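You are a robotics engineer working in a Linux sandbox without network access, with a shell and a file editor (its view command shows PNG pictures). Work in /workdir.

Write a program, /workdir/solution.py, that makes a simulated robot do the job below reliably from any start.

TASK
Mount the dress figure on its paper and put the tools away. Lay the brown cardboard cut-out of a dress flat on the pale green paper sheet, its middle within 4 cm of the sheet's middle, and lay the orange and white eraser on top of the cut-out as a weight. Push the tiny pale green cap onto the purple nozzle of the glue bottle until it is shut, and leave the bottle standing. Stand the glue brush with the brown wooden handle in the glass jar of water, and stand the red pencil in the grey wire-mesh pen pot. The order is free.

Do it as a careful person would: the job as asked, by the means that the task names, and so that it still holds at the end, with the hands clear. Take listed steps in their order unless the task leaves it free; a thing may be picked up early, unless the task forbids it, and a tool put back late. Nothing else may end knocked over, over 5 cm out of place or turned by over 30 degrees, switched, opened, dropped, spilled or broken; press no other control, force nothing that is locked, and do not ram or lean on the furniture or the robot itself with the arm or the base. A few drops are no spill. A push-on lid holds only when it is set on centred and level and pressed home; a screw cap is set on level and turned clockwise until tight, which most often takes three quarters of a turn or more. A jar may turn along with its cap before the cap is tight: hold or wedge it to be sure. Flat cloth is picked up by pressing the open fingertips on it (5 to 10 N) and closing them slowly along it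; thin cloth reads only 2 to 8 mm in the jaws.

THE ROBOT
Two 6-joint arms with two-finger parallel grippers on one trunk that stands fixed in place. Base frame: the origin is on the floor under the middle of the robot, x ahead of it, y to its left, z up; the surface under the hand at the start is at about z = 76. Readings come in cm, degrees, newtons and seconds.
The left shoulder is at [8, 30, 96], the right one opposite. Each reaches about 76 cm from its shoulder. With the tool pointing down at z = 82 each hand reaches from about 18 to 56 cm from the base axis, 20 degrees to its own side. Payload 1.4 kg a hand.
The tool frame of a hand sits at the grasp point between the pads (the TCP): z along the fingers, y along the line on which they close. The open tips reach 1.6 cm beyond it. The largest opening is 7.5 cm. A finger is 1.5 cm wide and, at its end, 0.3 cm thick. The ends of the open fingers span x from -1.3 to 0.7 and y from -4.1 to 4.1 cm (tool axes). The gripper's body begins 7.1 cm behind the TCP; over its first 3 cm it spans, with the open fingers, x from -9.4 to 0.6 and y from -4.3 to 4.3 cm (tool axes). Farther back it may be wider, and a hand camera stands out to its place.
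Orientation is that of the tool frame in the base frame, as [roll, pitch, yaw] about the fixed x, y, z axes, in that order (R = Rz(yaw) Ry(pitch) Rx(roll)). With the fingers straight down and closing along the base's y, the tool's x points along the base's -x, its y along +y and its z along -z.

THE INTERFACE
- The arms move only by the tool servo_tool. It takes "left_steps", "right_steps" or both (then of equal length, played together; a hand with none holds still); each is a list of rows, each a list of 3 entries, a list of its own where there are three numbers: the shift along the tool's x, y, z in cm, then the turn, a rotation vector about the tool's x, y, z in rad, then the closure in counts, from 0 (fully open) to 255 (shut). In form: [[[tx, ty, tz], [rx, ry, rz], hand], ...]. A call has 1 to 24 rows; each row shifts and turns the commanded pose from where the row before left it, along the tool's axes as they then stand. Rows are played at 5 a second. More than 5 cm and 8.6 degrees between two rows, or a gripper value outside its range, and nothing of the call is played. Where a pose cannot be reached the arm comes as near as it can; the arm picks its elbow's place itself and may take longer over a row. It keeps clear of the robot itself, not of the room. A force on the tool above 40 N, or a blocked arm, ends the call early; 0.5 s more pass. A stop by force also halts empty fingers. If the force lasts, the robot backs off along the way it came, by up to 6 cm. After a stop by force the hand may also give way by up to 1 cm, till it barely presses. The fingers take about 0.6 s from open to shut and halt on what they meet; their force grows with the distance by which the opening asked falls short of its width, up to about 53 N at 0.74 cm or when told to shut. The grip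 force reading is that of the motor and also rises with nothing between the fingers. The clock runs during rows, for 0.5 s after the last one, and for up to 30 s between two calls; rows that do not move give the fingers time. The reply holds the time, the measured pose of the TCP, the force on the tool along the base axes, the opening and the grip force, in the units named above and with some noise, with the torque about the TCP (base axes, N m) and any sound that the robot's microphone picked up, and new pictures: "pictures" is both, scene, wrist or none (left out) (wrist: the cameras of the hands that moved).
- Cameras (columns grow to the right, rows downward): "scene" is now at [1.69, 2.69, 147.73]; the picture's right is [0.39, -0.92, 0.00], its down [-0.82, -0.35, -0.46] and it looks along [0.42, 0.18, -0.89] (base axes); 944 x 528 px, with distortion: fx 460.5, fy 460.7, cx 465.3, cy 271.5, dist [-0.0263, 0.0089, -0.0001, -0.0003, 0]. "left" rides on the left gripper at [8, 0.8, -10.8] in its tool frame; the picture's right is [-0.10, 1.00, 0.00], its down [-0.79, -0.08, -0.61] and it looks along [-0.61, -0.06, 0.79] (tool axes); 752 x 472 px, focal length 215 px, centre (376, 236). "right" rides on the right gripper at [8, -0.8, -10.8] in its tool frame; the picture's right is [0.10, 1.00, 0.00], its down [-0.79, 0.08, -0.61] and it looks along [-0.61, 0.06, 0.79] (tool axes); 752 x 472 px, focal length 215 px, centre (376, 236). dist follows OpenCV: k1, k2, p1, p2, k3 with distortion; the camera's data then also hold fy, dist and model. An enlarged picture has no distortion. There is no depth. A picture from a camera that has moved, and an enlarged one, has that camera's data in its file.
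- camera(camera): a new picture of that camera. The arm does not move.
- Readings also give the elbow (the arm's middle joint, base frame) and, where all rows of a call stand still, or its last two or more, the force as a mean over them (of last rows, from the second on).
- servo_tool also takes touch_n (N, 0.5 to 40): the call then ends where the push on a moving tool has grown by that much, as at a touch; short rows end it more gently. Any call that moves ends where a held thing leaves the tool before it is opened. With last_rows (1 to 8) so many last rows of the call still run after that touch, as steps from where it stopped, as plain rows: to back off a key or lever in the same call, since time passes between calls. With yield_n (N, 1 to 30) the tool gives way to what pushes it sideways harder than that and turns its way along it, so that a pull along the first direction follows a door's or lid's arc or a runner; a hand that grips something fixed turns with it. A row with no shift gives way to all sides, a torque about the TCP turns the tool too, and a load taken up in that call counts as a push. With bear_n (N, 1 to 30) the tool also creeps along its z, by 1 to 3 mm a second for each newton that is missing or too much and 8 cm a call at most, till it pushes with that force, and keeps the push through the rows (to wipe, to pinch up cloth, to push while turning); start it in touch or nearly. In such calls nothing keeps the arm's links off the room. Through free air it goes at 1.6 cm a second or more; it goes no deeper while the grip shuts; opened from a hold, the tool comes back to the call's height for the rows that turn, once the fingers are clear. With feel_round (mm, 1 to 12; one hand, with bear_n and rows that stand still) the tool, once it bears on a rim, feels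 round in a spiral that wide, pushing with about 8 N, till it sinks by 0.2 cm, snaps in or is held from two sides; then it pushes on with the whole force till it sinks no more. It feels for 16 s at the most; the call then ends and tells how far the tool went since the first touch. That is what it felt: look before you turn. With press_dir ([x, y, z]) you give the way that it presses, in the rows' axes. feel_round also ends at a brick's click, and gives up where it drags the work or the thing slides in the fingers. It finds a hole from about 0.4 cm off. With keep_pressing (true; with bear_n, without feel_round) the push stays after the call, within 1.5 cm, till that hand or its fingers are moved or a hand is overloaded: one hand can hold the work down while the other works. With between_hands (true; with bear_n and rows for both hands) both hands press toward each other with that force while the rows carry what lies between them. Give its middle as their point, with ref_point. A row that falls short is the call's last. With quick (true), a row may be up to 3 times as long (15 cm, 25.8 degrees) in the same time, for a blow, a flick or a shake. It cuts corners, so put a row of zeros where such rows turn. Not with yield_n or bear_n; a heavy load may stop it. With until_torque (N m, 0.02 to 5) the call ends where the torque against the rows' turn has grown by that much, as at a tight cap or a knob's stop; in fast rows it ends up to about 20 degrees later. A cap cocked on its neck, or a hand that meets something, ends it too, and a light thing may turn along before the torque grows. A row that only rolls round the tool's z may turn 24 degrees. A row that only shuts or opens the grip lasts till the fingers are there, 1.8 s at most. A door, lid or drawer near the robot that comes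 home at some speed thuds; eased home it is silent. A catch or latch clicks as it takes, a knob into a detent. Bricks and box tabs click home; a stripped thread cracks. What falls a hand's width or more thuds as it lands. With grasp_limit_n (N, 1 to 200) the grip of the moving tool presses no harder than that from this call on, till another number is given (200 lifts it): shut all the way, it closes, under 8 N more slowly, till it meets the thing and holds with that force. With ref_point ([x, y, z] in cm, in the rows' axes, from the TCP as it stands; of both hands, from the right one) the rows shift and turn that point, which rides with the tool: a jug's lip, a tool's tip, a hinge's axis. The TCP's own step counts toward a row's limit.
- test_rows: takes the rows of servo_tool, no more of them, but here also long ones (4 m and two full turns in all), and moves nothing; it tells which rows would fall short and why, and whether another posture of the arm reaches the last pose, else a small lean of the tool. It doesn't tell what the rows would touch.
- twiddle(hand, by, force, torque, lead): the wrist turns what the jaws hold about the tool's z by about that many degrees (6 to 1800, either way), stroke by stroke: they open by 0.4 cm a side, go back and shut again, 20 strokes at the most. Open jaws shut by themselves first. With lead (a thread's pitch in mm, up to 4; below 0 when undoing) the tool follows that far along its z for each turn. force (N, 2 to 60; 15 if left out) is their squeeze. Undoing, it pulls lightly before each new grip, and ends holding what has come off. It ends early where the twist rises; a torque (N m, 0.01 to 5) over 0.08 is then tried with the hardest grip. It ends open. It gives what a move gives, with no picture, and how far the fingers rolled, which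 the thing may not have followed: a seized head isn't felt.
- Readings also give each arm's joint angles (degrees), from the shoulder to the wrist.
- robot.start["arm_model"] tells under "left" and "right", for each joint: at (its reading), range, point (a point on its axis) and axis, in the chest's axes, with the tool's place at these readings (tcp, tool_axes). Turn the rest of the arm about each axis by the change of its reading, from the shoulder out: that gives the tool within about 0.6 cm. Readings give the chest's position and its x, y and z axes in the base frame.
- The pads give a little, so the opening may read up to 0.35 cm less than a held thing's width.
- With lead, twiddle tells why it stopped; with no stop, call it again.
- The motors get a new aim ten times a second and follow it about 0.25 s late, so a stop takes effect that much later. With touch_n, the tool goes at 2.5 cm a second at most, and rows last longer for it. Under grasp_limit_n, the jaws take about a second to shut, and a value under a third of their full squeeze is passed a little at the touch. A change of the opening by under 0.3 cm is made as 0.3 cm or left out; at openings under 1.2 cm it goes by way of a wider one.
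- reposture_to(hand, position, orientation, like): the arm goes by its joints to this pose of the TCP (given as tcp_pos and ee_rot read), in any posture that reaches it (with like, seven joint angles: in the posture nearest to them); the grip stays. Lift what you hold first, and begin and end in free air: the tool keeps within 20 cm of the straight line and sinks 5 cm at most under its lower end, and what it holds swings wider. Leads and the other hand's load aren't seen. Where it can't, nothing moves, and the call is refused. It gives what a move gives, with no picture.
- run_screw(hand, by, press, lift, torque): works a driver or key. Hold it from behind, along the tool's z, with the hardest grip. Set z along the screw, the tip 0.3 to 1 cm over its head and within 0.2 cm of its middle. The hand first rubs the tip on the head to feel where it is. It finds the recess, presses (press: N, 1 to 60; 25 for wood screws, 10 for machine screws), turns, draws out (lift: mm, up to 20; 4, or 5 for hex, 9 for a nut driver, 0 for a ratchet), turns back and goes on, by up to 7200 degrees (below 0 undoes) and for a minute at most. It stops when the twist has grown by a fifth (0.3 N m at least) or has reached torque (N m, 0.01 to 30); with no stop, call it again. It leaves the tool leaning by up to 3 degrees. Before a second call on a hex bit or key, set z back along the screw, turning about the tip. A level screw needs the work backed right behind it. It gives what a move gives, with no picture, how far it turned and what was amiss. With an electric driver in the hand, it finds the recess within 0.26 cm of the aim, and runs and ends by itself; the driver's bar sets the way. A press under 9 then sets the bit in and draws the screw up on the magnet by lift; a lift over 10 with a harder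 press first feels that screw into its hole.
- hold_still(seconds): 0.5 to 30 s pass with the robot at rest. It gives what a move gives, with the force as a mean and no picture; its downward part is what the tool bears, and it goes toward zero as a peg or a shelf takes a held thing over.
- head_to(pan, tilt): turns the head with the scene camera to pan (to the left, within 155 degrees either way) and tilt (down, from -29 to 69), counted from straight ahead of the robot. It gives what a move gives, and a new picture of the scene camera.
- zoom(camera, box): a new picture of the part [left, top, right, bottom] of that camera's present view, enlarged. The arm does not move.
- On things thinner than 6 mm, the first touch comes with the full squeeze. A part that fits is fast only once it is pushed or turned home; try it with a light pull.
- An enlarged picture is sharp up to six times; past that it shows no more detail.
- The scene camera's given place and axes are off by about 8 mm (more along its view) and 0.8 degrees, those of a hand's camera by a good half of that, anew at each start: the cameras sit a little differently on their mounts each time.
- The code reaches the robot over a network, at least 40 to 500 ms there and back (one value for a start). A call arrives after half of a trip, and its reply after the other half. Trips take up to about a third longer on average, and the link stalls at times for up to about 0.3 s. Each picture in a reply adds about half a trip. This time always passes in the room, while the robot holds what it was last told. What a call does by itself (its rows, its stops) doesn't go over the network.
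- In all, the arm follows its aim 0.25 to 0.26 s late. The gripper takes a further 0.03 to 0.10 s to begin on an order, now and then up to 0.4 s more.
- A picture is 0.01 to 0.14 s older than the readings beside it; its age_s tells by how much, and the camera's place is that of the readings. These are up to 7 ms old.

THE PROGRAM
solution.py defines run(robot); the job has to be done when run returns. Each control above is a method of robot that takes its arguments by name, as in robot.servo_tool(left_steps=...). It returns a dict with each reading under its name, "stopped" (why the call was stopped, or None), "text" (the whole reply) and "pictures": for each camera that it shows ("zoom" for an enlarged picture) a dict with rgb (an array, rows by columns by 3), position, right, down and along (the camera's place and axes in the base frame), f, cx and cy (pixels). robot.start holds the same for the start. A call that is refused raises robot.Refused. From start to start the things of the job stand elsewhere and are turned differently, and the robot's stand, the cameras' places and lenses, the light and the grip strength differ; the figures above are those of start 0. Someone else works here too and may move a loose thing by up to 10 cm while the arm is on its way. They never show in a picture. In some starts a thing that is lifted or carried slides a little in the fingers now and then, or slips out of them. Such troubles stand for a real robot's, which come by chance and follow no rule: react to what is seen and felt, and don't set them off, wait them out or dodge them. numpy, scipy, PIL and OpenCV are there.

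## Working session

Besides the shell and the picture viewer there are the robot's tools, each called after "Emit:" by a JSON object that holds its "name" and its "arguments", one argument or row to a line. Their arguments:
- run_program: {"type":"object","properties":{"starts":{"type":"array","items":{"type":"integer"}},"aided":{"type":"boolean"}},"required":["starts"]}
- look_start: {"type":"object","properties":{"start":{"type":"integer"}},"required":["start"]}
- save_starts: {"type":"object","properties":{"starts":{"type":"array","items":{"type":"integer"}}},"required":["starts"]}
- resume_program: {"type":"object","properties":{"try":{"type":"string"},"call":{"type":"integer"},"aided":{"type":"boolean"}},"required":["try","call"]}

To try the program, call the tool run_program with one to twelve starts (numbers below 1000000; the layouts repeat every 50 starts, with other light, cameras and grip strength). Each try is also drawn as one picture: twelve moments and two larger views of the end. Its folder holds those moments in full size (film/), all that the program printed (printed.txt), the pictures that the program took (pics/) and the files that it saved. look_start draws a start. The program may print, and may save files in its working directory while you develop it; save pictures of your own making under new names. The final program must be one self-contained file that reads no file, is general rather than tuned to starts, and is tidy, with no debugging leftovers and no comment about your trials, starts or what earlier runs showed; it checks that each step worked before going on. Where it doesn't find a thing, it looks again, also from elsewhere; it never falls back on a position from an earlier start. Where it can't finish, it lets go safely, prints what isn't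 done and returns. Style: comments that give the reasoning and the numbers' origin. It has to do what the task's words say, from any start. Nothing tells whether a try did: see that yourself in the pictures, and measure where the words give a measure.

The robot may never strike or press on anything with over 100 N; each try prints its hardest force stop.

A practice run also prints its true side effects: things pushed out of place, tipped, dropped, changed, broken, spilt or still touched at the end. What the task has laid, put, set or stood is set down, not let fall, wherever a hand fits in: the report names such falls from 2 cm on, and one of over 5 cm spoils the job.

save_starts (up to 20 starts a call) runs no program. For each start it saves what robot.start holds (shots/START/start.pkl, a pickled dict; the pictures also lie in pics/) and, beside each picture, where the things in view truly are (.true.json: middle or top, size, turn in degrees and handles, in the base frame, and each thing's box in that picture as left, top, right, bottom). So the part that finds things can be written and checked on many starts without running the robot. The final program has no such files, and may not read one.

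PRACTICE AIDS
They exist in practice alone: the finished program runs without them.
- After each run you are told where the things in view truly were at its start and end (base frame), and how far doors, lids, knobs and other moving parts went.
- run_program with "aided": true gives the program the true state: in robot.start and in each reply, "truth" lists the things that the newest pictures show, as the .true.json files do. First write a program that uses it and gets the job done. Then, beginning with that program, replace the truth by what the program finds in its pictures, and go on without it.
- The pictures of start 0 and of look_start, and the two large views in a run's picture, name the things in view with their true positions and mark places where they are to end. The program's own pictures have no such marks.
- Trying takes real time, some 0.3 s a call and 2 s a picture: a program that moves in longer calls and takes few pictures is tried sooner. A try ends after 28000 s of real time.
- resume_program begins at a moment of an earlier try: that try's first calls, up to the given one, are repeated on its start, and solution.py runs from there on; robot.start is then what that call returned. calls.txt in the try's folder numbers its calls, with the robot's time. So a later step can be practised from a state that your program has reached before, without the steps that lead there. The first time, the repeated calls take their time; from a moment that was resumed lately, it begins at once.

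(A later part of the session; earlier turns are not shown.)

Emit:
{"name": "run_program", "arguments": {
  "starts": [327,329,314,316,317,318,320,321,322,323],
  "aided": true
}}

```text
start 327: the program ran to its end; ended at 420 s after 218 calls; force stops 0; side effects: none; picture: runs/025_start327/film.png
truly, at the start (base frame, cm): cardboard dress cut-out middle [30.3, -36.3, 76.2], turned 142.0 degrees; green paper sheet middle [15.6, -25.4, 76.2], its own corners [[18.2, -7.5, 76.1], [-2.2, -28.9, 77.0], [13.1, -43.3, 77.4], [33.4, -21.9, 76.1]], 100% lying open; eraser middle [37.0, -49.0, 76.6], turned -32.0 degrees; glue bottle middle [30.9, -7.3, 82.4], turned 80.0 degrees; glue brush middle [45.4, 6.5, 76.6], turned -63.0 degrees; brush water jar middle [46.5, -38.7, 80.4], turned -38.0 degrees; pencil middle [53.1, -14.5, 76.4], turned -27.0 degrees; pen pot middle [46.1, -22.9, 80.9], turned -128.0 degrees; glue bottle cap middle [33.9, -12.7, 77.1], turned -135.0 degrees; cardboard base middle [67.0, 24.7, 76.5], turned -45.0 degrees; photo frame middle [73.6, -29.0, 76.5], turned -135.0 degrees; masking tape roll middle [70.7, -14.1, 76.9], turned -135.0 degrees
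truly, at the end (base frame, cm): cardboard dress cut-out middle [17.1, -24.9, 76.2], turned 112.0 degrees; green paper sheet middle [15.4, -25.2, 76.1], its own corners [[17.4, -7.2, 76.1], [-2.3, -29.2, 77.0], [13.5, -43.1, 77.4], [33.1, -21.2, 76.2]], 100% lying open; eraser middle [19.9, -23.2, 77.0], turned 41.0 degrees; glue bottle middle [30.9, -7.3, 82.4], turned 81.0 degrees; glue brush middle [48.1, -37.4, 84.3], turned -133.0 degrees; brush water jar middle [46.5, -38.8, 80.4], turned -38.0 degrees; pencil middle [46.3, -21.4, 83.5], turned -96.0 degrees; pen pot middle [46.1, -22.9, 80.9], turned -127.0 degrees; rolled paper rose middle [2.5, -71.1, 76.6], turned -135.0 degrees; rolled paper rose middle [7.8, -75.0, 76.6], turned -135.0 degrees; rolled paper rose middle [2.8, -77.1, 76.6], turned -135.0 degrees; wooden star middle [8.5, -82.9, 76.2], turned -95.0 degrees; ruler middle [32.9, -75.3, 76.1], turned -136.0 degrees; wooden heart middle [18.2, -84.0, 76.2], turned -115.0 degrees; glue gun switch middle [36.6, -87.9, 87.0], slid to 0.0 (shut 0.0, open 0.7); glue stick in the gun middle [33.0, -91.4, 87.0], slid to 0.0 (shut 0.0, open 5.2)
truly, parts that move: printer lid turns from 0 (shut) to 105 (open) degrees: -0 at the start, -0 to -0 on the way, -0 at the end; printer print key slides from 0 (shut) to 2 (open) mm: -0 at the start, -0 to -0 on the way, -0 at the end; printer power key slides from 0 (shut) to 2 (open) mm: -0 at the start, -0 to -0 on the way, -0 at the end; glue gun switch slides from 0 (shut) to 7 (open) mm: 0 at the start, 0 to 0 on the way, 0 at the end; glue stick in the gun slides from 0 (shut) to 52 (open) mm: 0 at the start, 0 to 0 on the way, 0 at the end; glue gun stand turns from 0 (shut) to 95 (open) degrees: 0.2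 at the start, 0.2 to 0.2 on the way, 0.2 at the end; glue gun trigger slides from 0 (shut) to 11 (open) mm: -0 at the start, -0 to -0 on the way, -0 at the end
solution.py:58: RuntimeWarning: overflow encountered in divide
  return np.clip((x - zero) / (one - zero), 0, 1)
Done: all five steps are checked.

start 329: the program ran to its end; ended at 416 s after 198 calls; force stops 0; side effects: green sheet was pushed out of place; picture: runs/025_start329/film.png
truly, at the start (base frame, cm): cardboard dress cut-out middle [21.9, -42.9, 76.2], turned -147.0 degrees; green paper sheet middle [12.0, -21.9, 76.2], its own corners [[14.6, -3.9, 76.1], [-5.7, -25.4, 77.0], [9.6, -39.7, 77.4], [29.9, -18.4, 76.1]], 100% lying open; eraser middle [40.4, -49.0, 76.6], turned -130.0 degrees; glue bottle middle [37.8, -8.1, 82.4], turned -159.0 degrees; glue brush middle [59.8, 1.2, 76.6], turned 61.0 degrees; brush water jar middle [32.0, -26.7, 80.4], turned -57.0 degrees; pencil middle [39.7, 2.6, 76.4], turned 120.0 degrees; pen pot middle [43.7, -36.1, 80.9], turned 39.0 degrees; glue bottle cap middle [30.4, -9.2, 77.1], turned -135.0 degrees; cardboard base middle [63.5, 28.2, 76.5], turned -45.0 degrees; photo frame middle [70.1, -25.5, 76.5], turned -135.0 degrees; masking tape roll middle [67.2, -10.6, 76.9], turned -135.0 degrees; printer print key middle [77.2, -47.7, 79.1], slid to -0.0 (shut 0.0, open 0.2); printer cord middle [71.1, -58.9, 76.5]; ruler middle [29.3, -71.8, 76.1], turned -136.0 degrees; lake photo middle [79.9, 14.1, 76.1], its own corners [[78.0, 19.6, 76.0], [74.1, 14.6, 76.0], [81.8, 8.6, 76.0], [85.7, 13.7, 76.0]], 100% lying open
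truly, at the end (base frame, cm): cardboard dress cut-out middle [42.7, 8.0, 76.2], turned 31.0 degrees; green paper sheet middle [7.5, -17.7, 76.2], its own corners [[16.9, -2.1, 76.1], [-10.2, -13.9, 76.9], [-1.7, -33.1, 77.4], [25.3, -21.4, 76.1]], 100% lying open; eraser middle [40.4, -49.0, 76.6], turned -130.0 degrees; glue bottle middle [37.8, -8.2, 82.4], turned -159.0 degrees; glue brush middle [34.0, -26.1, 84.3], turned -169.0 degrees; brush water jar middle [32.0, -26.7, 80.4], turned -57.0 degrees; pencil middle [44.0, -34.3, 83.6], turned 54.0 degrees; pen pot middle [43.7, -36.1, 80.9], turned 40.0 degrees; rolled paper rose middle [4.2, -71.4, 76.6], turned -135.0 degrees; rolled paper rose middle [-1.1, -67.5, 76.6], turned -135.0 degrees; wooden star middle [9.8, -76.5, 76.2], turned -125.0 degrees; ruler middle [29.3, -71.8, 76.1], turned -136.0 degrees; rolled paper rose middle [-0.7, -73.5, 76.6], turned -135.0 degrees; wooden star middle [4.9, -79.4, 76.2], turned -95.0 degrees; glue gun switch middle [33.0, -84.4, 87.0], slid to 0.0 (shut 0.0, open 0.7); glue stick in the gun middle [29.5, -87.9, 87.0], slid to 0.0 (shut 0.0, open 5.2)
truly, parts that move: printer print key slides from 0 (shut) to 2 (open) mm: -0 at the start, -0 to -0 on the way, -0 at the end; printer power key slides from 0 (shut) to 2 (open) mm: -0 at the start, -0 to -0 on the way, -0 at the end; printer lid turns from 0 (shut) to 105 (open) degrees: -0 at the start, -0 to -0 on the way, -0 at the end; glue gun switch slides from 0 (shut) to 7 (open) mm: 0 at the start, 0 to 0 on the way, 0 at the end; glue stick in the gun slides from 0 (shut) to 52 (open) mm: 0 at the start, 0 to 0 on the way, 0 at the end; glue gun stand turns from 0 (shut) to 95 (open) degrees: 0.2 at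 the start, 0.2 to 0.2 on the way, 0.2 at the end; glue gun trigger slides from 0 (shut) to 11 (open) mm: -0 at the start, -0 to -0 on the way, -0 at the end
solution.py:58: RuntimeWarning: overflow encountered in divide
  return np.clip((x - zero) / (one - zero), 0, 1)
Looking again: the cut-out is not to be seen from above
Looking again: this hold does not take the cut-out to its place
Looking again: no arm can take the cut-out to its place
Looking again: no arm can take the cut-out to its place
Looking again: no arm can take the cut-out to its place
Looking again: no arm can take the cut-out to its place
Not done: lay the cut-out on the sheet; lay the eraser on the cut-out

start 314: the program ran to its end; ended at 456 s after 228 calls; force stops 0; side effects: none; picture: runs/025_start314/film.png
truly, at the start (base frame, cm): cardboard dress cut-out middle [56.6, -26.8, 76.2], turned -51.0 degrees; green paper sheet middle [34.0, -12.0, 76.2], its own corners [[23.1, 2.6, 76.1], [23.9, -27.0, 77.0], [44.9, -26.3, 77.4], [44.1, 3.1, 76.1]], 100% lying open; eraser middle [66.7, -11.0, 76.6], turned 1.0 degrees; glue bottle middle [48.0, -1.1, 82.4], turned -132.0 degrees; glue brush middle [33.4, 29.4, 76.6], turned 158.0 degrees; brush water jar middle [53.3, 8.2, 80.4], turned 119.0 degrees; pencil middle [36.7, 16.2, 76.4], turned 0.0 degrees; pen pot middle [55.4, 20.0, 80.9], turned 63.0 degrees; glue bottle cap middle [38.0, 10.0, 77.1], turned -90.0 degrees; masking tape roll middle [65.0, 35.0, 76.9], turned -90.0 degrees; rolled paper rose middle [57.0, -53.5, 76.6], turned -90.0 degrees; cardboard base middle [34.9, 59.8, 76.5], turned 0.0 degrees; rolled paper rose middle [63.5, -52.5, 76.6], turned -90.0 degrees; rolled paper rose middle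 [61.5, -57.5, 76.6], turned -90.0 degrees; lake photo middle [56.5, 61.5, 76.1], its own corners [[51.3, 64.1, 76.0], [52.1, 57.7, 76.0], [61.7, 58.9, 76.0], [60.9, 65.3, 76.0]], 100% lying open; photo frame middle [77.6, 26.6, 76.5], turned -90.0 degrees
truly, at the end (base frame, cm): cardboard dress cut-out middle [33.8, -12.5, 76.2], turned -70.0 degrees; green paper sheet middle [34.2, -11.9, 76.2], its own corners [[23.3, 2.6, 76.1], [24.1, -27.0, 77.0], [45.1, -26.2, 77.4], [44.3, 3.2, 76.1]], 100% lying open; eraser middle [33.6, -13.3, 76.9], turned -39.0 degrees; glue bottle middle [47.8, -1.4, 82.4], turned -131.0 degrees; glue brush middle [54.8, 6.8, 84.3], turned 140.0 degrees; brush water jar middle [53.3, 8.2, 80.4], turned 119.0 degrees; pencil middle [55.0, 18.5, 83.5], turned 81.0 degrees; pen pot middle [55.4, 20.0, 80.9], turned 63.0 degrees; cardboard base middle [34.9, 59.8, 76.5], turned 0.0 degrees
truly, parts that move: glue gun stand turns from 0 (shut) to 95 (open) degrees: 0.2 at the start, 0.2 to 0.2 on the way, 0.2 at the end; printer print key slides from 0 (shut) to 2 (open) mm: -0 at the start, -0 to -0 on the way, -0 at the end; printer power key slides from 0 (shut) to 2 (open) mm: -0 at the start, -0 to -0 on the way, -0 at the end
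Looking again: the cap does not go into its place
Done: all five steps are checked.

start 316: the program ran to its end; ended at 330 s after 175 calls; force stops 0; side effects: none; picture: runs/025_start316/film.png
truly, at the start (base frame, cm): cardboard dress cut-out middle [42.4, -20.1, 76.2], turned -7.0 degrees; green paper sheet middle [24.0, -12.0, 76.2], its own corners [[13.1, 2.6, 76.1], [13.9, -27.0, 77.0], [34.9, -26.3, 77.4], [34.1, 3.1, 76.1]], 100% lying open; eraser middle [51.3, -12.9, 76.6], turned -89.0 degrees; glue bottle middle [44.5, -1.6, 82.4], turned 63.0 degrees; glue brush middle [22.9, 20.9, 76.6], turned 42.0 degrees; brush water jar middle [57.9, -0.8, 80.4], turned 125.0 degrees; pencil middle [42.1, 24.5, 76.4], turned -159.0 degrees; pen pot middle [56.9, 11.6, 80.9], turned 44.0 degrees; masking tape roll middle [55.0, 35.0, 76.9], turned -90.0 degrees; glue bottle cap middle [28.0, 10.0, 77.1], turned -90.0 degrees; rolled paper rose middle [47.0, -53.5, 76.6], turned -90.0 degrees; rolled paper rose middle [53.5, -52.5, 76.6], turned -90.0 degrees; photo frame middle [67.6, 26.6, 76.5], turned -90.0 degrees; rolled paper rose middle [51.5, -57.5, 76.6], turned -90.0 degrees; wooden star middle [61.0, -52.2, 76.2], turned -80.0 degrees; lake photo middle [46.5, 61.5, 76.1], its own corners [[41.3, 64.1, 76.0], [42.1, 57.7, 76.0], [51.7, 58.9, 76.0], [50.9, 65.3, 76.0]], 100% lying open
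truly, at the end (base frame, cm): cardboard dress cut-out middle [23.6, -12.8, 76.2], turned -40.0 degrees; green paper sheet middle [23.9, -12.0, 76.1], its own corners [[13.0, 2.5, 76.1], [13.7, -27.0, 77.0], [34.7, -26.4, 77.4], [34.0, 3.1, 76.1]], 100% lying open; eraser middle [23.7, -12.5, 76.9], turned 50.0 degrees; glue bottle middle [44.4, -1.7, 82.4], turned 64.0 degrees; glue brush middle [59.2, -2.4, 84.3], turned 136.0 degrees; brush water jar middle [57.9, -0.8, 80.4], turned 125.0 degrees; pencil middle [57.3, 10.1, 83.5], turned 103.0 degrees; pen pot middle [56.9, 11.6, 80.9], turned 44.0 degrees; cardboard base middle [24.9, 59.8, 76.5], turned 0.0 degrees; lake photo middle [46.5, 61.5, 76.1], its own corners [[41.3, 64.1, 76.0], [42.1, 57.7, 76.0], [51.7, 58.9, 76.0], [50.9, 65.3, 76.0]], 100% lying open; rolled paper rose middle [47.0, -53.5, 76.6], turned -90.0 degrees; poppies photo middle [47.5, 71.0, 76.2], its own corners [[43.2, 74.9, 76.0], [42.2, 68.6, 76.0], [51.8, 67.1, 76.0], [52.8, 73.4, 76.0]], 100% lying open; rolled paper rose middle [51.5, -57.5, 76.6], turned -90.0 degrees
truly, parts that move: glue gun stand turns from 0 (shut) to 95 (open) degrees: 0.2 at the start, 0.2 to 0.2 on the way, 0.2 at the end; printer power key slides from 0 (shut) to 2 (open) mm: -0 at the start, -0 to -0 on the way, -0 at the end; printer print key slides from 0 (shut) to 2 (open) mm: -0 at the start, -0 to -0 on the way, -0 at the end; glue stick in the gun slides from 0 (shut) to 52 (open) mm: 0 at the start, 0 to 0 on the way, 0 at the end; glue gun switch slides from 0 (shut) to 7 (open) mm: 0 at the start, 0 to 0 on the way, 0 at the end; printer lid turns from 0 (shut) to 105 (open) degrees: -0 at the start, -0 to -0 on the way, -0 at the end
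solution.py:58: RuntimeWarning: overflow encountered in divide
  return np.clip((x - zero) / (one - zero), 0, 1)
Done: all five steps are checked.

start 317: the program ran to its end; ended at 314 s after 165 calls; force stops 0; side effects: none; picture: runs/025_start317/film.png
truly, at the start (base frame, cm): cardboard dress cut-out middle [47.3, -25.2, 76.2], turned 126.0 degrees; green paper sheet middle [24.0, -12.0, 76.2], its own corners [[13.1, 2.6, 76.1], [13.9, -27.0, 77.0], [34.9, -26.3, 77.4], [34.1, 3.1, 76.1]], 100% lying open; eraser middle [52.5, -13.4, 76.6], turned 37.0 degrees; glue bottle middle [44.0, 7.6, 82.4], turned 173.0 degrees; glue brush middle [25.3, 30.0, 76.6], turned 118.0 degrees; brush water jar middle [42.2, -8.2, 80.4], turned -68.0 degrees; pencil middle [40.6, 21.5, 76.4], turned 22.0 degrees; pen pot middle [56.6, 2.3, 80.9], turned -9.0 degrees; masking tape roll middle [55.0, 35.0, 76.9], turned -90.0 degrees; glue bottle cap middle [28.0, 10.0, 77.1], turned -90.0 degrees; rolled paper rose middle [47.0, -53.5, 76.6], turned -90.0 degrees; rolled paper rose middle [53.5, -52.5, 76.6], turned -90.0 degrees; photo frame middle [67.6, 26.6, 76.5], turned -90.0 degrees; rolled paper rose middle [51.5, -57.5, 76.6], turned -90.0 degrees; wooden star middle [61.0, -52.2, 76.2], turned -80.0 degrees; lake photo middle [46.5, 61.5, 76.1], its own corners [[41.3, 64.1, 76.0], [42.1, 57.7, 76.0], [51.7, 58.9, 76.0], [50.9, 65.3, 76.0]], 100% lying open
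truly, at the end (base frame, cm): cardboard dress cut-out middle [24.5, -11.8, 76.2], turned 168.0 degrees; green paper sheet middle [24.0, -11.9, 76.1], its own corners [[13.1, 2.5, 76.1], [14.0, -27.0, 77.0], [35.0, -26.2, 77.4], [34.1, 3.2, 76.2]], 100% lying open; eraser middle [24.8, -10.2, 76.9], turned 79.0 degrees; glue bottle middle [43.9, 7.6, 82.4], turned 173.0 degrees; glue brush middle [44.1, -8.9, 84.3], turned 163.0 degrees; brush water jar middle [42.2, -8.2, 80.4], turned -68.0 degrees; pencil middle [56.8, 0.7, 83.6], turned -79.0 degrees; pen pot middle [56.6, 2.3, 80.9], turned -9.0 degrees; cardboard base middle [24.9, 59.8, 76.5], turned 0.0 degrees; lake photo middle [46.5, 61.5, 76.1], its own corners [[41.3, 64.1, 76.0], [42.1, 57.7, 76.0], [51.7, 58.9, 76.0], [50.9, 65.3, 76.0]], 100% lying open; rolled paper rose middle [47.0, -53.5, 76.6], turned -90.0 degrees; poppies photo middle [47.5, 71.0, 76.2], its own corners [[43.2, 74.9, 76.0], [42.2, 68.6, 76.0], [51.8, 67.1, 76.0], [52.8, 73.4, 76.0]], 100% lying open; rolled paper rose middle [51.5, -57.5, 76.6], turned -90.0 degrees
truly, parts that move: glue gun stand turns from 0 (shut) to 95 (open) degrees: 0.2 at the start, 0.2 to 0.2 on the way, 0.2 at the end; printer power key slides from 0 (shut) to 2 (open) mm: -0 at the start, -0 to -0 on the way, -0 at the end; printer print key slides from 0 (shut) to 2 (open) mm: -0 at the start, -0 to -0 on the way, -0 at the end; glue stick in the gun slides from 0 (shut) to 52 (open) mm: 0 at the start, 0 to 0 on the way, 0 at the end
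Looking again: the jaws did not close on the cut-out
Done: all five steps are checked.

start 318: the program ran to its end; ended at 615 s after 251 calls; force stops 0; side effects: none; picture: runs/025_start318/film.png
truly, at the start (base frame, cm): cardboard dress cut-out middle [49.8, -27.9, 76.2], turned -136.0 degrees; green paper sheet middle [29.0, -17.0, 76.2], its own corners [[18.1, -2.4, 76.1], [18.9, -32.0, 77.0], [39.9, -31.3, 77.4], [39.1, -1.9, 76.1]], 100% lying open; eraser middle [63.8, -16.1, 76.6], turned 89.0 degrees; glue bottle middle [44.6, -3.3, 82.4], turned 140.0 degrees; glue brush middle [45.8, 22.2, 76.6], turned -1.0 degrees; brush water jar middle [56.1, -13.5, 80.4], turned -117.0 degrees; pencil middle [37.5, 14.1, 76.4], turned 144.0 degrees; pen pot middle [60.9, 1.3, 80.9], turned -30.0 degrees; masking tape roll middle [60.0, 30.0, 76.9], turned -90.0 degrees; glue bottle cap middle [33.0, 5.0, 77.1], turned -90.0 degrees; cardboard base middle [29.9, 54.8, 76.5], turned 0.0 degrees; lake photo middle [51.5, 56.5, 76.1], its own corners [[46.3, 59.1, 76.0], [47.1, 52.7, 76.0], [56.7, 53.9, 76.0], [55.9, 60.3, 76.0]], 100% lying open; rolled paper rose middle [52.0, -58.5, 76.6], turned -90.0 degrees; cardboard strut middle [65.0, 51.0, 76.2], turned -102.0 degrees; rolled paper rose middle [58.5, -57.5, 76.6], turned -90.0 degrees; photo frame middle [72.6, 21.6, 76.5], turned -90.0 degrees
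truly, at the end (base frame, cm): cardboard dress cut-out middle [28.3, -16.7, 76.3], turned -58.0 degrees; green paper sheet middle [28.5, -16.3, 76.2], its own corners [[17.2, -2.1, 76.1], [18.9, -31.6, 77.0], [39.8, -30.3, 77.4], [38.2, -0.9, 76.1]], 100% lying open; eraser middle [59.6, -15.1, 76.6], turned 15.0 degrees; glue bottle middle [44.5, -3.3, 82.4], turned 140.0 degrees; glue brush middle [57.6, -10.0, 84.3], turned -140.0 degrees; brush water jar middle [56.1, -11.3, 80.4], turned -107.0 degrees; pencil middle [61.8, 0.1, 83.5], turned 126.0 degrees; pen pot middle [60.9, 1.3, 80.9], turned -30.0 degrees; cardboard base middle [29.9, 54.8, 76.5], turned 0.0 degrees; rolled paper rose middle [52.0, -58.5, 76.6], turned -90.0 degrees; lake photo middle [51.5, 56.5, 76.1], its own corners [[46.3, 59.1, 76.0], [47.1, 52.7, 76.0], [56.7, 53.9, 76.0], [55.9, 60.3, 76.0]], 100% lying open
truly, parts that move: printer power key slides from 0 (shut) to 2 (open) mm: -0 at the start, -0 to -0 on the way, -0 at the end; glue gun stand turns from 0 (shut) to 95 (open) degrees: 0.2 at the start, 0.2 to 0.2 on the way, 0.2 at the end; glue gun trigger slides from 0 (shut) to 11 (open) mm: -0 at the start, -0 to -0 on the way, -0 at the end; glue gun switch slides from 0 (shut) to 7 (open) mm: 0 at the start, 0 to 0 on the way, 0 at the end; printer print key slides from 0 (shut) to 2 (open) mm: -0 at the start, -0 to -0 on the way, -0 at the end; printer lid turns from 0 (shut) to 105 (open) degrees: -0 at the start, -0 to -0 on the way, -0 at the end
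Looking again: the cut-out is not to be seen from above
Looking again: the eraser lies otherwise than planned for
Looking again: the eraser lies otherwise than planned for
Looking again: the eraser lies otherwise than planned for
solution.py:58: RuntimeWarning: overflow encountered in divide
  return np.clip((x - zero) / (one - zero), 0, 1)
Not done: lay the eraser on the cut-out

start 320: the program ran to its end; ended at 329 s after 183 calls; force stops 0; side effects: none; picture: runs/025_start320/film.png
truly, at the start (base frame, cm): cardboard dress cut-out middle [45.1, -13.2, 76.2], turned -11.0 degrees; green paper sheet middle [29.0, -7.0, 76.2], its own corners [[18.1, 7.6, 76.1], [18.9, -22.0, 77.0], [39.9, -21.3, 77.4], [39.1, 8.1, 76.1]], 100% lying open; eraser middle [54.5, -12.4, 76.6], turned -109.0 degrees; glue bottle middle [45.6, 15.4, 82.4], turned -31.0 degrees; glue brush middle [52.8, 37.5, 76.6], turned 89.0 degrees; brush water jar middle [59.2, 0.0, 80.4], turned 146.0 degrees; pencil middle [33.0, 28.3, 76.4], turned -161.0 degrees; pen pot middle [55.8, 12.5, 80.9], turned 56.0 degrees; glue bottle cap middle [33.0, 15.0, 77.1], turned -90.0 degrees; rolled paper rose middle [52.0, -48.5, 76.6], turned -90.0 degrees; masking tape roll middle [60.0, 40.0, 76.9], turned -90.0 degrees; rolled paper rose middle [56.5, -52.5, 76.6], turned -90.0 degrees; wooden star middle [66.0, -47.2, 76.2], turned -80.0 degrees; photo frame middle [72.6, 31.6, 76.5], turned -90.0 degrees; wooden star middle [64.6, -52.6, 76.2], turned -50.0 degrees; cardboard base middle [29.9, 64.8, 76.5], turned 0.0 degrees
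truly, at the end (base frame, cm): cardboard dress cut-out middle [28.9, -6.4, 76.2], turned -89.0 degrees; green paper sheet middle [29.0, -6.4, 76.1], its own corners [[17.8, 7.9, 76.1], [19.2, -21.6, 77.0], [40.1, -20.5, 77.4], [38.8, 8.9, 76.1]], 100% lying open; eraser middle [28.6, -7.3, 76.9], turned -39.0 degrees; glue bottle middle [45.6, 15.4, 82.4], turned -31.0 degrees; glue brush middle [60.9, -1.2, 84.3], turned 151.0 degrees; brush water jar middle [59.2, 0.0, 80.4], turned 146.0 degrees; pencil middle [56.0, 11.0, 83.5], turned 102.0 degrees; pen pot middle [55.8, 12.5, 80.9], turned 56.0 degrees; cardboard base middle [29.9, 64.8, 76.5], turned 0.0 degrees; lake photo middle [51.5, 66.5, 76.1], its own corners [[46.3, 69.1, 76.0], [47.1, 62.7, 76.0], [56.7, 63.9, 76.0], [55.9, 70.3, 76.0]], 100% lying open; rolled paper rose middle [52.0, -48.5, 76.6], turned -90.0 degrees
truly, parts that move: glue gun switch slides from 0 (shut) to 7 (open) mm: 0 at the start, 0 to 0 on the way, 0 at the end; glue gun stand turns from 0 (shut) to 95 (open) degrees: 0.2 at the start, 0.2 to 0.2 on the way, 0.2 at the end; glue gun trigger slides from 0 (shut) to 11 (open) mm: -0 at the start, -0 to -0 on the way, -0 at the end; glue stick in the gun slides from 0 (shut) to 52 (open) mm: 0 at the start, 0 to 0 on the way, 0 at the end
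Looking again: stopped in row 5 (right hand): the held thing left the tool; the commanded pose is now the meas
Done: all five steps are checked.

start 321: the program ran to its end; ended at 315 s after 179 calls; force stops 0; side effects: none; picture: runs/025_start321/film.png
truly, at the start (base frame, cm): cardboard dress cut-out middle [45.0, -15.0, 76.2], turned 0.0 degrees; green paper sheet middle [29.0, -12.0, 76.2], its own corners [[18.1, 2.6, 76.1], [18.9, -27.0, 77.0], [39.9, -26.3, 77.4], [39.1, 3.1, 76.1]], 100% lying open; eraser middle [56.2, -16.9, 76.6], turned -148.0 degrees; glue bottle middle [42.4, 15.5, 82.4], turned -140.0 degrees; glue brush middle [34.6, 36.5, 76.6], turned 179.0 degrees; brush water jar middle [63.6, 3.0, 80.4], turned 7.0 degrees; pencil middle [36.7, 25.6, 76.4], turned 178.0 degrees; pen pot middle [49.9, -0.5, 80.9], turned 74.0 degrees; masking tape roll middle [60.0, 35.0, 76.9], turned -90.0 degrees; glue bottle cap middle [33.0, 10.0, 77.1], turned -90.0 degrees; rolled paper rose middle [52.0, -53.5, 76.6], turned -90.0 degrees; rolled paper rose middle [58.5, -52.5, 76.6], turned -90.0 degrees; cardboard base middle [29.9, 59.8, 76.5], turned 0.0 degrees; rolled paper rose middle [56.5, -57.5, 76.6], turned -90.0 degrees; photo frame middle [72.6, 26.6, 76.5], turned -90.0 degrees; lake photo middle [51.5, 61.5, 76.1], its own corners [[46.3, 64.1, 76.0], [47.1, 57.7, 76.0], [56.7, 58.9, 76.0], [55.9, 65.3, 76.0]], 100% lying open
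truly, at the end (base frame, cm): cardboard dress cut-out middle [28.6, -12.4, 76.2], turned 49.0 degrees; green paper sheet middle [28.9, -12.0, 76.1], its own corners [[18.2, 2.7, 76.1], [18.6, -26.9, 77.0], [39.6, -26.5, 77.4], [39.2, 3.0, 76.1]], 100% lying open; eraser middle [29.6, -13.9, 76.9], turned -51.0 degrees; glue bottle middle [42.3, 15.5, 82.4], turned -140.0 degrees; glue brush middle [65.1, 1.6, 84.3], turned 143.0 degrees; brush water jar middle [63.6, 3.0, 80.4], turned 7.0 degrees; pencil middle [49.9, -2.0, 83.5], turned 90.0 degrees; pen pot middle [49.9, -0.5, 80.9], turned 74.0 degrees; cardboard base middle [29.9, 59.8, 76.5], turned 0.0 degrees; lake photo middle [51.5, 61.5, 76.1], its own corners [[46.3, 64.1, 76.0], [47.1, 57.7, 76.0], [56.7, 58.9, 76.0], [55.9, 65.3, 76.0]], 100% lying open; rolled paper rose middle [52.0, -53.5, 76.6], turned -90.0 degrees
truly, parts that move: glue gun stand turns from 0 (shut) to 95 (open) degrees: 0.2 at the start, 0.2 to 0.2 on the way, 0.2 at the end; glue gun switch slides from 0 (shut) to 7 (open) mm: 0 at the start, 0 to 0 on the way, 0 at the end; printer print key slides from 0 (shut) to 2 (open) mm: -0 at the start, -0 to -0 on the way, -0 at the end; printer power key slides from 0 (shut) to 2 (open) mm: -0 at the start, -0 to -0 on the way, -0 at the end; printer lid turns from 0 (shut) to 105 (open) degrees: -0 at the start, -0 to -0 on the way, -0 at the end
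Looking again: stopped in row 7 (left hand): the held thing left the tool; the commanded pose is now the measu
Done: all five steps are checked.

start 322: the program ran to its end; ended at 323 s after 163 calls; force stops 0; side effects: none; picture: runs/025_start322/film.png
truly, at the start (base frame, cm): cardboard dress cut-out middle [46.1, -26.8, 76.2], turned 5.0 degrees; green paper sheet middle [29.0, -12.0, 76.2], its own corners [[18.1, 2.6, 76.1], [18.9, -27.0, 77.0], [39.9, -26.3, 77.4], [39.1, 3.1, 76.1]], 100% lying open; eraser middle [64.8, -11.7, 76.6], turned 101.0 degrees; glue bottle middle [49.6, 7.3, 82.4], turned -175.0 degrees; glue brush middle [31.1, 37.3, 76.6], turned -97.0 degrees; brush water jar middle [50.4, -6.6, 80.4], turned -170.0 degrees; pencil middle [34.9, 31.0, 76.4], turned -91.0 degrees; pen pot middle [46.4, 17.8, 80.9], turned 179.0 degrees; masking tape roll middle [60.0, 35.0, 76.9], turned -90.0 degrees; glue bottle cap middle [33.0, 10.0, 77.1], turned -90.0 degrees; rolled paper rose middle [52.0, -53.5, 76.6], turned -90.0 degrees; rolled paper rose middle [58.5, -52.5, 76.6], turned -90.0 degrees; cardboard base middle [29.9, 59.8, 76.5], turned 0.0 degrees; rolled paper rose middle [56.5, -57.5, 76.6], turned -90.0 degrees; photo frame middle [72.6, 26.6, 76.5], turned -90.0 degrees; lake photo middle [51.5, 61.5, 76.1], its own corners [[46.3, 64.1, 76.0], [47.1, 57.7, 76.0], [56.7, 58.9, 76.0], [55.9, 65.3, 76.0]], 100% lying open
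truly, at the end (base frame, cm): cardboard dress cut-out middle [28.3, -12.3, 76.2], turned -90.0 degrees; green paper sheet middle [28.8, -12.1, 76.1], its own corners [[17.9, 2.4, 76.1], [18.7, -27.1, 77.0], [39.7, -26.4, 77.4], [38.9, 3.0, 76.1]], 100% lying open; eraser middle [26.4, -12.1, 76.9], turned 159.0 degrees; glue bottle middle [49.6, 7.3, 82.4], turned -174.0 degrees; glue brush middle [51.2, -8.5, 84.3], turned 116.0 degrees; brush water jar middle [50.4, -6.6, 80.4], turned -170.0 degrees; pencil middle [46.2, 16.2, 83.6], turned -87.0 degrees; pen pot middle [46.4, 17.8, 80.9], turned 179.0 degrees; cardboard base middle [29.9, 59.8, 76.5], turned 0.0 degrees; rolled paper rose middle [52.0, -53.5, 76.6], turned -90.0 degrees; lake photo middle [51.5, 61.5, 76.1], its own corners [[46.3, 64.1, 76.0], [47.1, 57.7, 76.0], [56.7, 58.9, 76.0], [55.9, 65.3, 76.0]], 100% lying open
truly, parts that move: glue gun stand turns from 0 (shut) to 95 (open) degrees: 0.2 at the start, 0.2 to 0.2 on the way, 0.2 at the end; glue gun trigger slides from 0 (shut) to 11 (open) mm: -0 at the start, -0 to -0 on the way, -0 at the end
Done: all five steps are checked.

start 323: the program ran to its end; ended at 288 s after 152 calls; force stops 0; side effects: none; picture: runs/025_start323/film.png
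truly, at the start (base frame, cm): cardboard dress cut-out middle [49.0, -17.0, 76.2], turned -23.0 degrees; green paper sheet middle [29.0, -12.0, 76.2], its own corners [[18.1, 2.6, 76.1], [18.9, -27.0, 77.0], [39.9, -26.3, 77.4], [39.1, 3.1, 76.1]], 100% lying open; eraser middle [61.9, -3.9, 76.6], turned 37.0 degrees; glue bottle middle [44.0, 15.7, 82.4], turned -17.0 degrees; glue brush middle [38.6, 37.4, 76.6], turned 42.0 degrees; brush water jar middle [45.7, 1.1, 80.4], turned -27.0 degrees; pencil middle [30.3, 15.3, 76.4], turned -172.0 degrees; pen pot middle [64.9, 6.3, 80.9], turned 50.0 degrees; masking tape roll middle [60.0, 35.0, 76.9], turned -90.0 degrees; glue bottle cap middle [33.0, 10.0, 77.1], turned -90.0 degrees; rolled paper rose middle [52.0, -53.5, 76.6], turned -90.0 degrees; rolled paper rose middle [58.5, -52.5, 76.6], turned -90.0 degrees; cardboard base middle [29.9, 59.8, 76.5], turned 0.0 degrees; rolled paper rose middle [56.5, -57.5, 76.6], turned -90.0 degrees; photo frame middle [72.6, 26.6, 76.5], turned -90.0 degrees; lake photo middle [51.5, 61.5, 76.1], its own corners [[46.3, 64.1, 76.0], [47.1, 57.7, 76.0], [56.7, 58.9, 76.0], [55.9, 65.3, 76.0]], 100% lying open
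truly, at the end (base frame, cm): cardboard dress cut-out middle [27.6, -12.5, 76.2], turned -89.0 degrees; green paper sheet middle [28.9, -12.0, 76.1], its own corners [[18.0, 2.5, 76.1], [18.8, -27.1, 77.0], [39.8, -26.4, 77.4], [38.9, 3.1, 76.1]], 100% lying open; eraser middle [26.4, -11.8, 76.9], turned 125.0 degrees; glue bottle middle [44.0, 15.7, 82.4], turned -16.0 degrees; glue brush middle [45.3, -0.9, 84.3], turned 72.0 degrees; brush water jar middle [45.7, 1.1, 80.4], turned -27.0 degrees; pencil middle [65.4, 7.7, 83.5], turned -106.0 degrees; pen pot middle [64.9, 6.3, 80.9], turned 50.0 degrees; cardboard base middle [29.9, 59.8, 76.5], turned 0.0 degrees; rolled paper rose middle [52.0, -53.5, 76.6], turned -90.0 degrees; lake photo middle [51.5, 61.5, 76.1], its own corners [[46.3, 64.1, 76.0], [47.1, 57.7, 76.0], [56.7, 58.9, 76.0], [55.9, 65.3, 76.0]], 100% lying open
truly, parts that move: glue gun switch slides from 0 (shut) to 7 (open) mm: 0 at the start, 0 to 0 on the way, 0 at the end; glue gun stand turns from 0 (shut) to 95 (open) degrees: 0.2 at the start, 0.2 to 0.2 on the way, 0.2 at the end; printer print key slides from 0 (shut) to 2 (open) mm: -0 at the start, -0 to -0 on the way, -0 at the end; printer power key slides from 0 (shut) to 2 (open) mm: -0 at the start, -0 to -0 on the way, -0 at the end; printer lid turns from 0 (shut) to 105 (open) degrees: -0 at the start, -0 to -0 on the way, -0 at the end
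Done: all five steps are checked.
```

```bash
cd /workdir; python3 dev/judge.py 025; cut -c1-220 runs/025_start329/debug.txt | head -70
```

```text
025_start314 fig 0.7 t0 er [-0.5 -0.7] y-59 m2.2 t0 snap True pencil z[76.2, 90.8] brush z[76.2, 92.4] {} F26 []
025_start316 fig 0.9 t0 er [0.3 0.1] y0 m2.6 t0 snap True pencil z[76.2, 90.7] brush z[76.2, 92.5] {} F17 []
025_start317 fig 0.5 t0 er [-1.6 -0. ] y1 m3.2 t0 snap True pencil z[76.3, 90.9] brush z[76.2, 92.4] {} F20 []
025_start318 fig 0.4 t0 er [ 27.4 -15.2] y-17 m-15.2 t0 snap True pencil z[76.2, 90.8] brush z[76.2, 92.4] {'sheet': 0.9, 'jar': 2.2} F18 []
025_start320 fig 0.1 t0 er [-0.3 -0.9] y-40 m2.0 t0 snap True pencil z[76.2, 90.8] brush z[76.2, 92.4] {'sheet': 0.6} F17 []
025_start321 fig 0.5 t0 er [-1.7  0.5] y-10 m2.8 t0 snap True pencil z[76.2, 90.8] brush z[76.2, 92.5] {} F17 []
025_start322 fig 0.5 t0 er [-1.9  0.2] y-21 m3.1 t0 snap True pencil z[76.3, 90.9] brush z[76.2, 92.4] {} F19 []
025_start323 fig 1.4 t0 er [-1.2  0.7] y-56 m2.4 t0 snap True pencil z[76.2, 90.8] brush z[76.2, 92.4] {} F17 []
025_start327 fig 1.7 t0 er [-3.2 -0.5] y19 m2.8 t0 snap True pencil z[76.2, 90.7] brush z[76.2, 92.4] {} F19 []
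025_start329 fig 43.6 t0 er [-47.7  31.3] y-71 m-31.3 t0 snap True pencil z[76.3, 91.0] brush z[76.2, 92.4] {'sheet': 6.2} F18 []
21    spot bottle 11 True 0.66/0.40 [37.07 -8.1  76.  ] ([37.8, -8.1, 82.4], -159.0, 0)
21    spot pot 11 True 0.74/0.67 [ 42.37 -36.5   76.  ] ([43.7, -36.1, 80.9], 39.0, 0)
21    spot jar 11 True 0.56/0.52 [ 30.62 -26.78  76.  ] ([32.0, -26.7, 80.4], -57.0, 0)
21    spot sheet 11 True 0.36/0.36 [ 10.91 -21.78  76.  ] ([12.0, -21.9, 76.2], None, None)
21    spot cut-out 11 True 0.74/0.68 [ 20.49 -43.1   76.  ] ([21.9, -42.9, 76.2], -147.0, 0)
21    spot eraser 11 True 0.93/0.82 [ 39.6  -48.55  76.6 ] ([40.4, -49.0, 76.6], -130.0, 0)
21    spot pencil 11 True 0.97/0.92 [38.53  2.81 76.4 ] ([39.7, 2.6, 76.4], 120.0, 0)
21    spot brush 11 True 0.99/0.90 [58.78  0.97 76.6 ] ([59.8, 1.2, 76.6], 61.0, 1)
21    spot cap 11 True 0.91/0.75 [29.17 -9.14 76.  ] 0.69/0.53 [ 73.01 -31.21  76.75] ([30.4, -9.2, 77.1], -135.0, 0)
26    spot sheet 12 True 0.42/0.41 [ 10.66 -21.94  76.  ] ([12.0, -21.9, 76.2], None, None)
26  plan MountFigure cut-out 29.7 right
26  plan SetAside cut-out 6.0 right
29    spot cut-out hand False 0.34/0.24 [ 19.44 -42.5   76.  ] ([21.5, -47.2, 76.2], -150.0, 0)
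30    remains cut-out -0.03
30   measure cut-out False
30 Looking again: the cut-out is not to be seen from above
32    spot cut-out 1 True 0.80/0.75 [ 19.49 -52.35  76.  ] ([21.1, -52.1, 76.2], -151.0, 0)
32  plan MountFigure cut-out 29.7 right
32  plan SetAside cut-out 5.5 right
35    spot cut-out hand True 0.92/0.90 [ 19.49 -52.84  76.  ] ([21.1, -52.1, 76.2], -151.0, 0)
35   measure cut-out True
41 lifted cut-out r tilt0 w3.04 bel [ 19.49 -52.77  79.95] true ([21.1, -52.1, 80.0], -151.0, 1) tgt None
44 over cut-out r tilt0 w3.03 bel [ 54.07 -19.77  80.23] true ([55.2, -19.9, 80.7], 1.0, 1) tgt None
55    spot cut-out 1 True 0.85/0.77 [ 53.9  -20.14  76.  ] ([55.1, -20.0, 76.2], 0.0, 0)
55  plan MountFigure cut-out 5.6 right
55  plan SetAside cut-out 5.6 right
58    spot cut-out hand True 0.86/0.87 [ 53.86 -20.18  76.  ] ([55.1, -20.0, 76.2], 0.0, 0)
58   measure cut-out True
63 lifted cut-out r tilt10 w1.22 bel [ 53.76 -20.03  80.31] true ([55.0, -19.8, 80.2], 0.0, 1) tgt (array([ 10.66, -21.94,  76.  ]), ([12.0, -21.9, 76.2], None, None))
67    remains sheet nan
67   measure sheet False
69   make_way [ 36.01 -10.41 106.96]
70    spot sheet 1 True 0.26/0.24 [  8.41 -19.31  76.  ] ([9.4, -19.5, 76.2], None, None)
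73    remains sheet nan
73   measure sheet False
75   make_way [ 34.19 -10.39 106.52]
76    spot sheet 1 True 0.22/0.20 [  6.34 -17.53  76.  ] ([7.5, -17.7, 76.2], None, None)
76 Looking again: this hold does not take the cut-out to its place
82 over cut-out r tilt9 w1.2 bel [41.75  7.93 80.08] true ([43.0, 7.7, 78.4], 31.0, 15) tgt None
92    spot sheet 1 True 0.21/0.20 [  6.34 -17.44  76.  ] ([7.5, -17.7, 76.2], None, None)
92    spot cut-out 1 True 0.91/0.85 [41.74  8.11 76.  ] ([42.7, 8.0, 76.2], 31.0, 0)
92  plan MountFigure cut-out inf None
92  plan SetAside cut-out 20.6 right
92 Looking again: no arm can take the cut-out to its place
93  plan MountFigure cut-out inf None
93  plan SetAside cut-out 20.6 right
93 Looking again: no arm can take the cut-out to its place
94  plan MountFigure cut-out inf None
94  plan SetAside cut-out 20.6 right
94 Looking again: no arm can take the cut-out to its place
95  plan MountFigure cut-out inf None
95  plan SetAside cut-out 20.6 right
95 Looking again: no arm can take the cut-out to its place
96  plan CapBottle cap 0.0 right
101    spot cap hand True 0.90/0.87 [28.94 -8.94 76.  ] 0.81/0.51 [29.78 -9.73 76.75] ([30.4, -9.2, 77.1], -135.0, 0)
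101   measure cap True
109 lifted cap r tilt0 w1.27 bel [28.76 -9.05 80.59] true ([30.0, -9.3, 81.7], -137.0, 1) tgt (array([37.07, -8.1 , 76.  ]), ([37.8, -8.1, 82.4], -159.0, 0))
113    spot bottle hand True 0.72/0.60 [36.42 -8.08 76.  ] ([37.8, -8.1, 82.4], -159.0, 0)
113   measure bottle True
113 over cap r tilt1 w1.27 bel [36.92 -8.   90.32] true ([38.2, -8.0, 91.4], -136.0, 1) tgt (array([36.42, -8.08, 76.  ]), ([37.8, -8.1, 82.4], -159.0, 0))
126    spot bottle 1 True 0.50/0.35 [36.85 -8.23 76.  ] ([37.8, -8.2, 82.4], -159.0, 0)
126  plan StandIn pencil 0.5 right
130    spot pencil hand True 0.92/0.91 [38.06  3.38 76.4 ] ([39.7, 2.6, 76.4], 120.0, 0)
130   measure pencil True
139 lifted pencil r tilt0 w0.61 bel [37.96  2.81 80.36] true ([39.3, 2.4, 80.3], 121.0, 1) tgt (array([ 42.37, -36.5 ,  76.  ]), ([43.7, -36.1, 80.9], 39.0, 0))
144    remains pot 0.99
144   measure pot True
144 over pencil r tilt72 w0.61 bel [ 42.93 -35.48  97.  ] true ([44.0, -35.6, 96.3], 50.0, 73) tgt (array([ 42.37, -36.5 ,  76.  ]), ([43.7, -36.1, 80.9], 39.0, 0))
151    remains pot 1.09
159    spot pencil 1 True 0.77/0.48 [ 43.83 -34.16  84.19] ([44.0, -34.3, 83.6], 54.0, 59)
```

```bash
cd /workdir; grep -v "spot" runs/025_start318/debug.txt | cut -c1-200; grep "spot eraser" runs/025_start318/debug.txt | cut -c1-200
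```

```text
21  plan MountFigure cut-out 0.0 right
25    remains cut-out -0.03
25   measure cut-out False
25 Looking again: the cut-out is not to be seen from above
27  plan MountFigure cut-out 0.5 right
30   measure cut-out True
36 lifted cut-out r tilt9 w3.03 bel [ 52.73 -37.13  80.06] true ([53.1, -36.3, 80.0], -136.0, 1) tgt (array([ 28.53, -17.28,  76.  ]), ([29.0, -17.0, 76.2], None, None))
39    remains sheet 0.93
39   measure sheet True
39 over cut-out r tilt10 w3.01 bel [ 28.52 -17.28  79.89] true ([28.9, -17.3, 80.1], -59.0, 0) tgt (array([ 28.53, -17.28,  76.  ]), ([29.0, -17.0, 76.2], None, None))
45    remains sheet 0.9
50  plan WeighDown eraser 3.5 right
54   measure eraser True
54 Looking again: the eraser lies otherwise than planned for
56  drag eraser 2.9 right [[-6.8  -7.96  0.  ]]
56  plan WeighDown eraser inf None
61   measure eraser True
73  drag eraser 1.8 right [[-10.37  -1.62   0.  ]]
73  plan WeighDown eraser 7.1 right
77   measure eraser True
85  drag eraser 5.9 right [[-9.47 -4.59  0.08]]
85  plan WeighDown eraser inf None
89   measure eraser True
89 Looking again: the eraser lies otherwise than planned for
93  drag eraser 20.9 right [[ 2.94  2.98 -0.19]]
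93  plan WeighDown eraser inf None
97   measure eraser True
105  drag eraser 3.9 right [[-7.73 -7.11  0.  ]]
105  plan WeighDown eraser inf None
109   measure eraser True
109 Looking again: the eraser lies otherwise than planned for
113  drag eraser 20.3 right [[ 2.68  2.86 -0.15]]
113  plan WeighDown eraser inf None
117   measure eraser True
144  plan CapBottle cap 0.1 right
149   measure cap True
154 lifted cap r tilt0 w1.3 bel [32.43  4.86 80.08] true ([33.0, 5.1, 81.4], -90.0, 4) tgt (array([44.42, -3.88, 76.  ]), ([44.6, -3.3, 82.4], 140.0, 0))
159   measure bottle True
159 over cap r tilt0 w1.3 bel [44.31 -3.8  90.35] true ([44.6, -3.3, 91.8], 50.0, 3) tgt (array([43.97, -3.7 , 76.  ]), ([44.6, -3.3, 82.4], 140.0, 0))
169  plan StandIn pencil 0.4 left
172   measure pencil True
177 lifted pencil l tilt11 w0.6 bel [36.19 14.51 80.62] true ([37.4, 14.1, 80.5], 144.0, 6) tgt (array([60.57,  0.85, 76.  ]), ([60.9, 1.3, 80.9], -30.0, 0))
181    remains pot 0.97
181   measure pot True
181 over pencil l tilt62 w0.58 bel [61.35 -0.12 97.26] true ([61.9, 0.2, 97.8], 131.0, 71) tgt (array([60.57,  0.85, 76.  ]), ([60.9, 1.3, 80.9], -30.0, 0))
189    remains pot 1.05
197  plan StandIn brush 9.1 left
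197  plan SetAside brush 0.3 left
200   measure brush True
207 lifted brush l tilt0 w0.61 bel [45.3  22.03 81.  ] true ([45.8, 22.2, 80.8], -1.0, 2) tgt None
209   make_way [ 51.29  12.93 126.8 ]
213 over brush l tilt0 w0.61 bel [37.79  8.08 80.63] true ([38.4, 8.5, 80.5], -29.0, 2) tgt None
222  plan StandIn brush 0.3 right
226   measure brush True
231 lifted brush r tilt10 w0.6 bel [38.21  7.92 80.74] true ([38.4, 8.3, 80.5], -30.0, 7) tgt (array([ 55.65, -11.73,  76.  ]), ([56.1, -11.3, 80.4], -107.0, 0))
236    remains jar 0.84
236   measure jar True
236 over brush r tilt62 w0.6 bel [ 56.87 -10.7   96.33] true ([57.2, -10.2, 96.3], -139.0, 73) tgt (array([ 55.65, -11.73,  76.  ]), ([56.1, -11.3, 80.4], -107.0, 0))
244    remains jar 0.82
251 Not done: lay the eraser on the cut-out
21    spot eraser 11 True 0.91/0.82 [ 63.3  -17.58  76.6 ] ([63.8, -16.1, 76.6], 89.0, 0)
54    spot eraser hand True 1.00/1.00 [ 63.6  -17.53  76.6 ] ([63.8, -16.1, 76.6], 89.0, 0)
61    spot eraser hand True 0.98/0.85 [ 63.67 -17.2   76.6 ] ([63.8, -16.1, 76.6], 89.0, 0)
73    spot eraser 1 True 0.60/0.54 [ 58.51 -20.22  76.6 ] ([59.8, -17.8, 76.6], 67.0, 0)
77    spot eraser hand True 0.99/0.87 [ 59.48 -18.84  76.6 ] ([59.8, -17.8, 76.6], 67.0, 0)
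85    spot eraser 1 True 0.83/0.61 [ 55.74 -18.51  76.6 ] ([57.1, -17.7, 76.6], 6.0, 0)
89    spot eraser hand True 0.91/0.69 [ 56.49 -18.04  76.6 ] ([57.1, -17.7, 76.6], 6.0, 0)
97    spot eraser hand True 0.85/0.70 [ 55.69 -18.09  76.6 ] ([57.1, -17.7, 76.6], 6.0, 0)
105    spot eraser 1 True 0.78/0.57 [ 56.35 -18.16  76.6 ] ([57.8, -17.1, 76.6], 8.0, 0)
109    spot eraser hand True 0.87/0.82 [ 56.4  -17.46  76.6 ] ([57.8, -17.1, 76.6], 8.0, 0)
117    spot eraser hand True 0.87/0.70 [ 56.28 -17.51  76.6 ] ([57.8, -17.1, 76.6], 8.0, 0)
126    spot eraser 1 False 0.49/0.37 [ 58.74 -17.13  76.6 ] ([59.6, -15.1, 76.6], 15.0, 0)
144    spot eraser 11 True 0.79/0.61 [ 58.47 -15.83  76.6 ] ([59.6, -15.1, 76.6], 15.0, 0)
```

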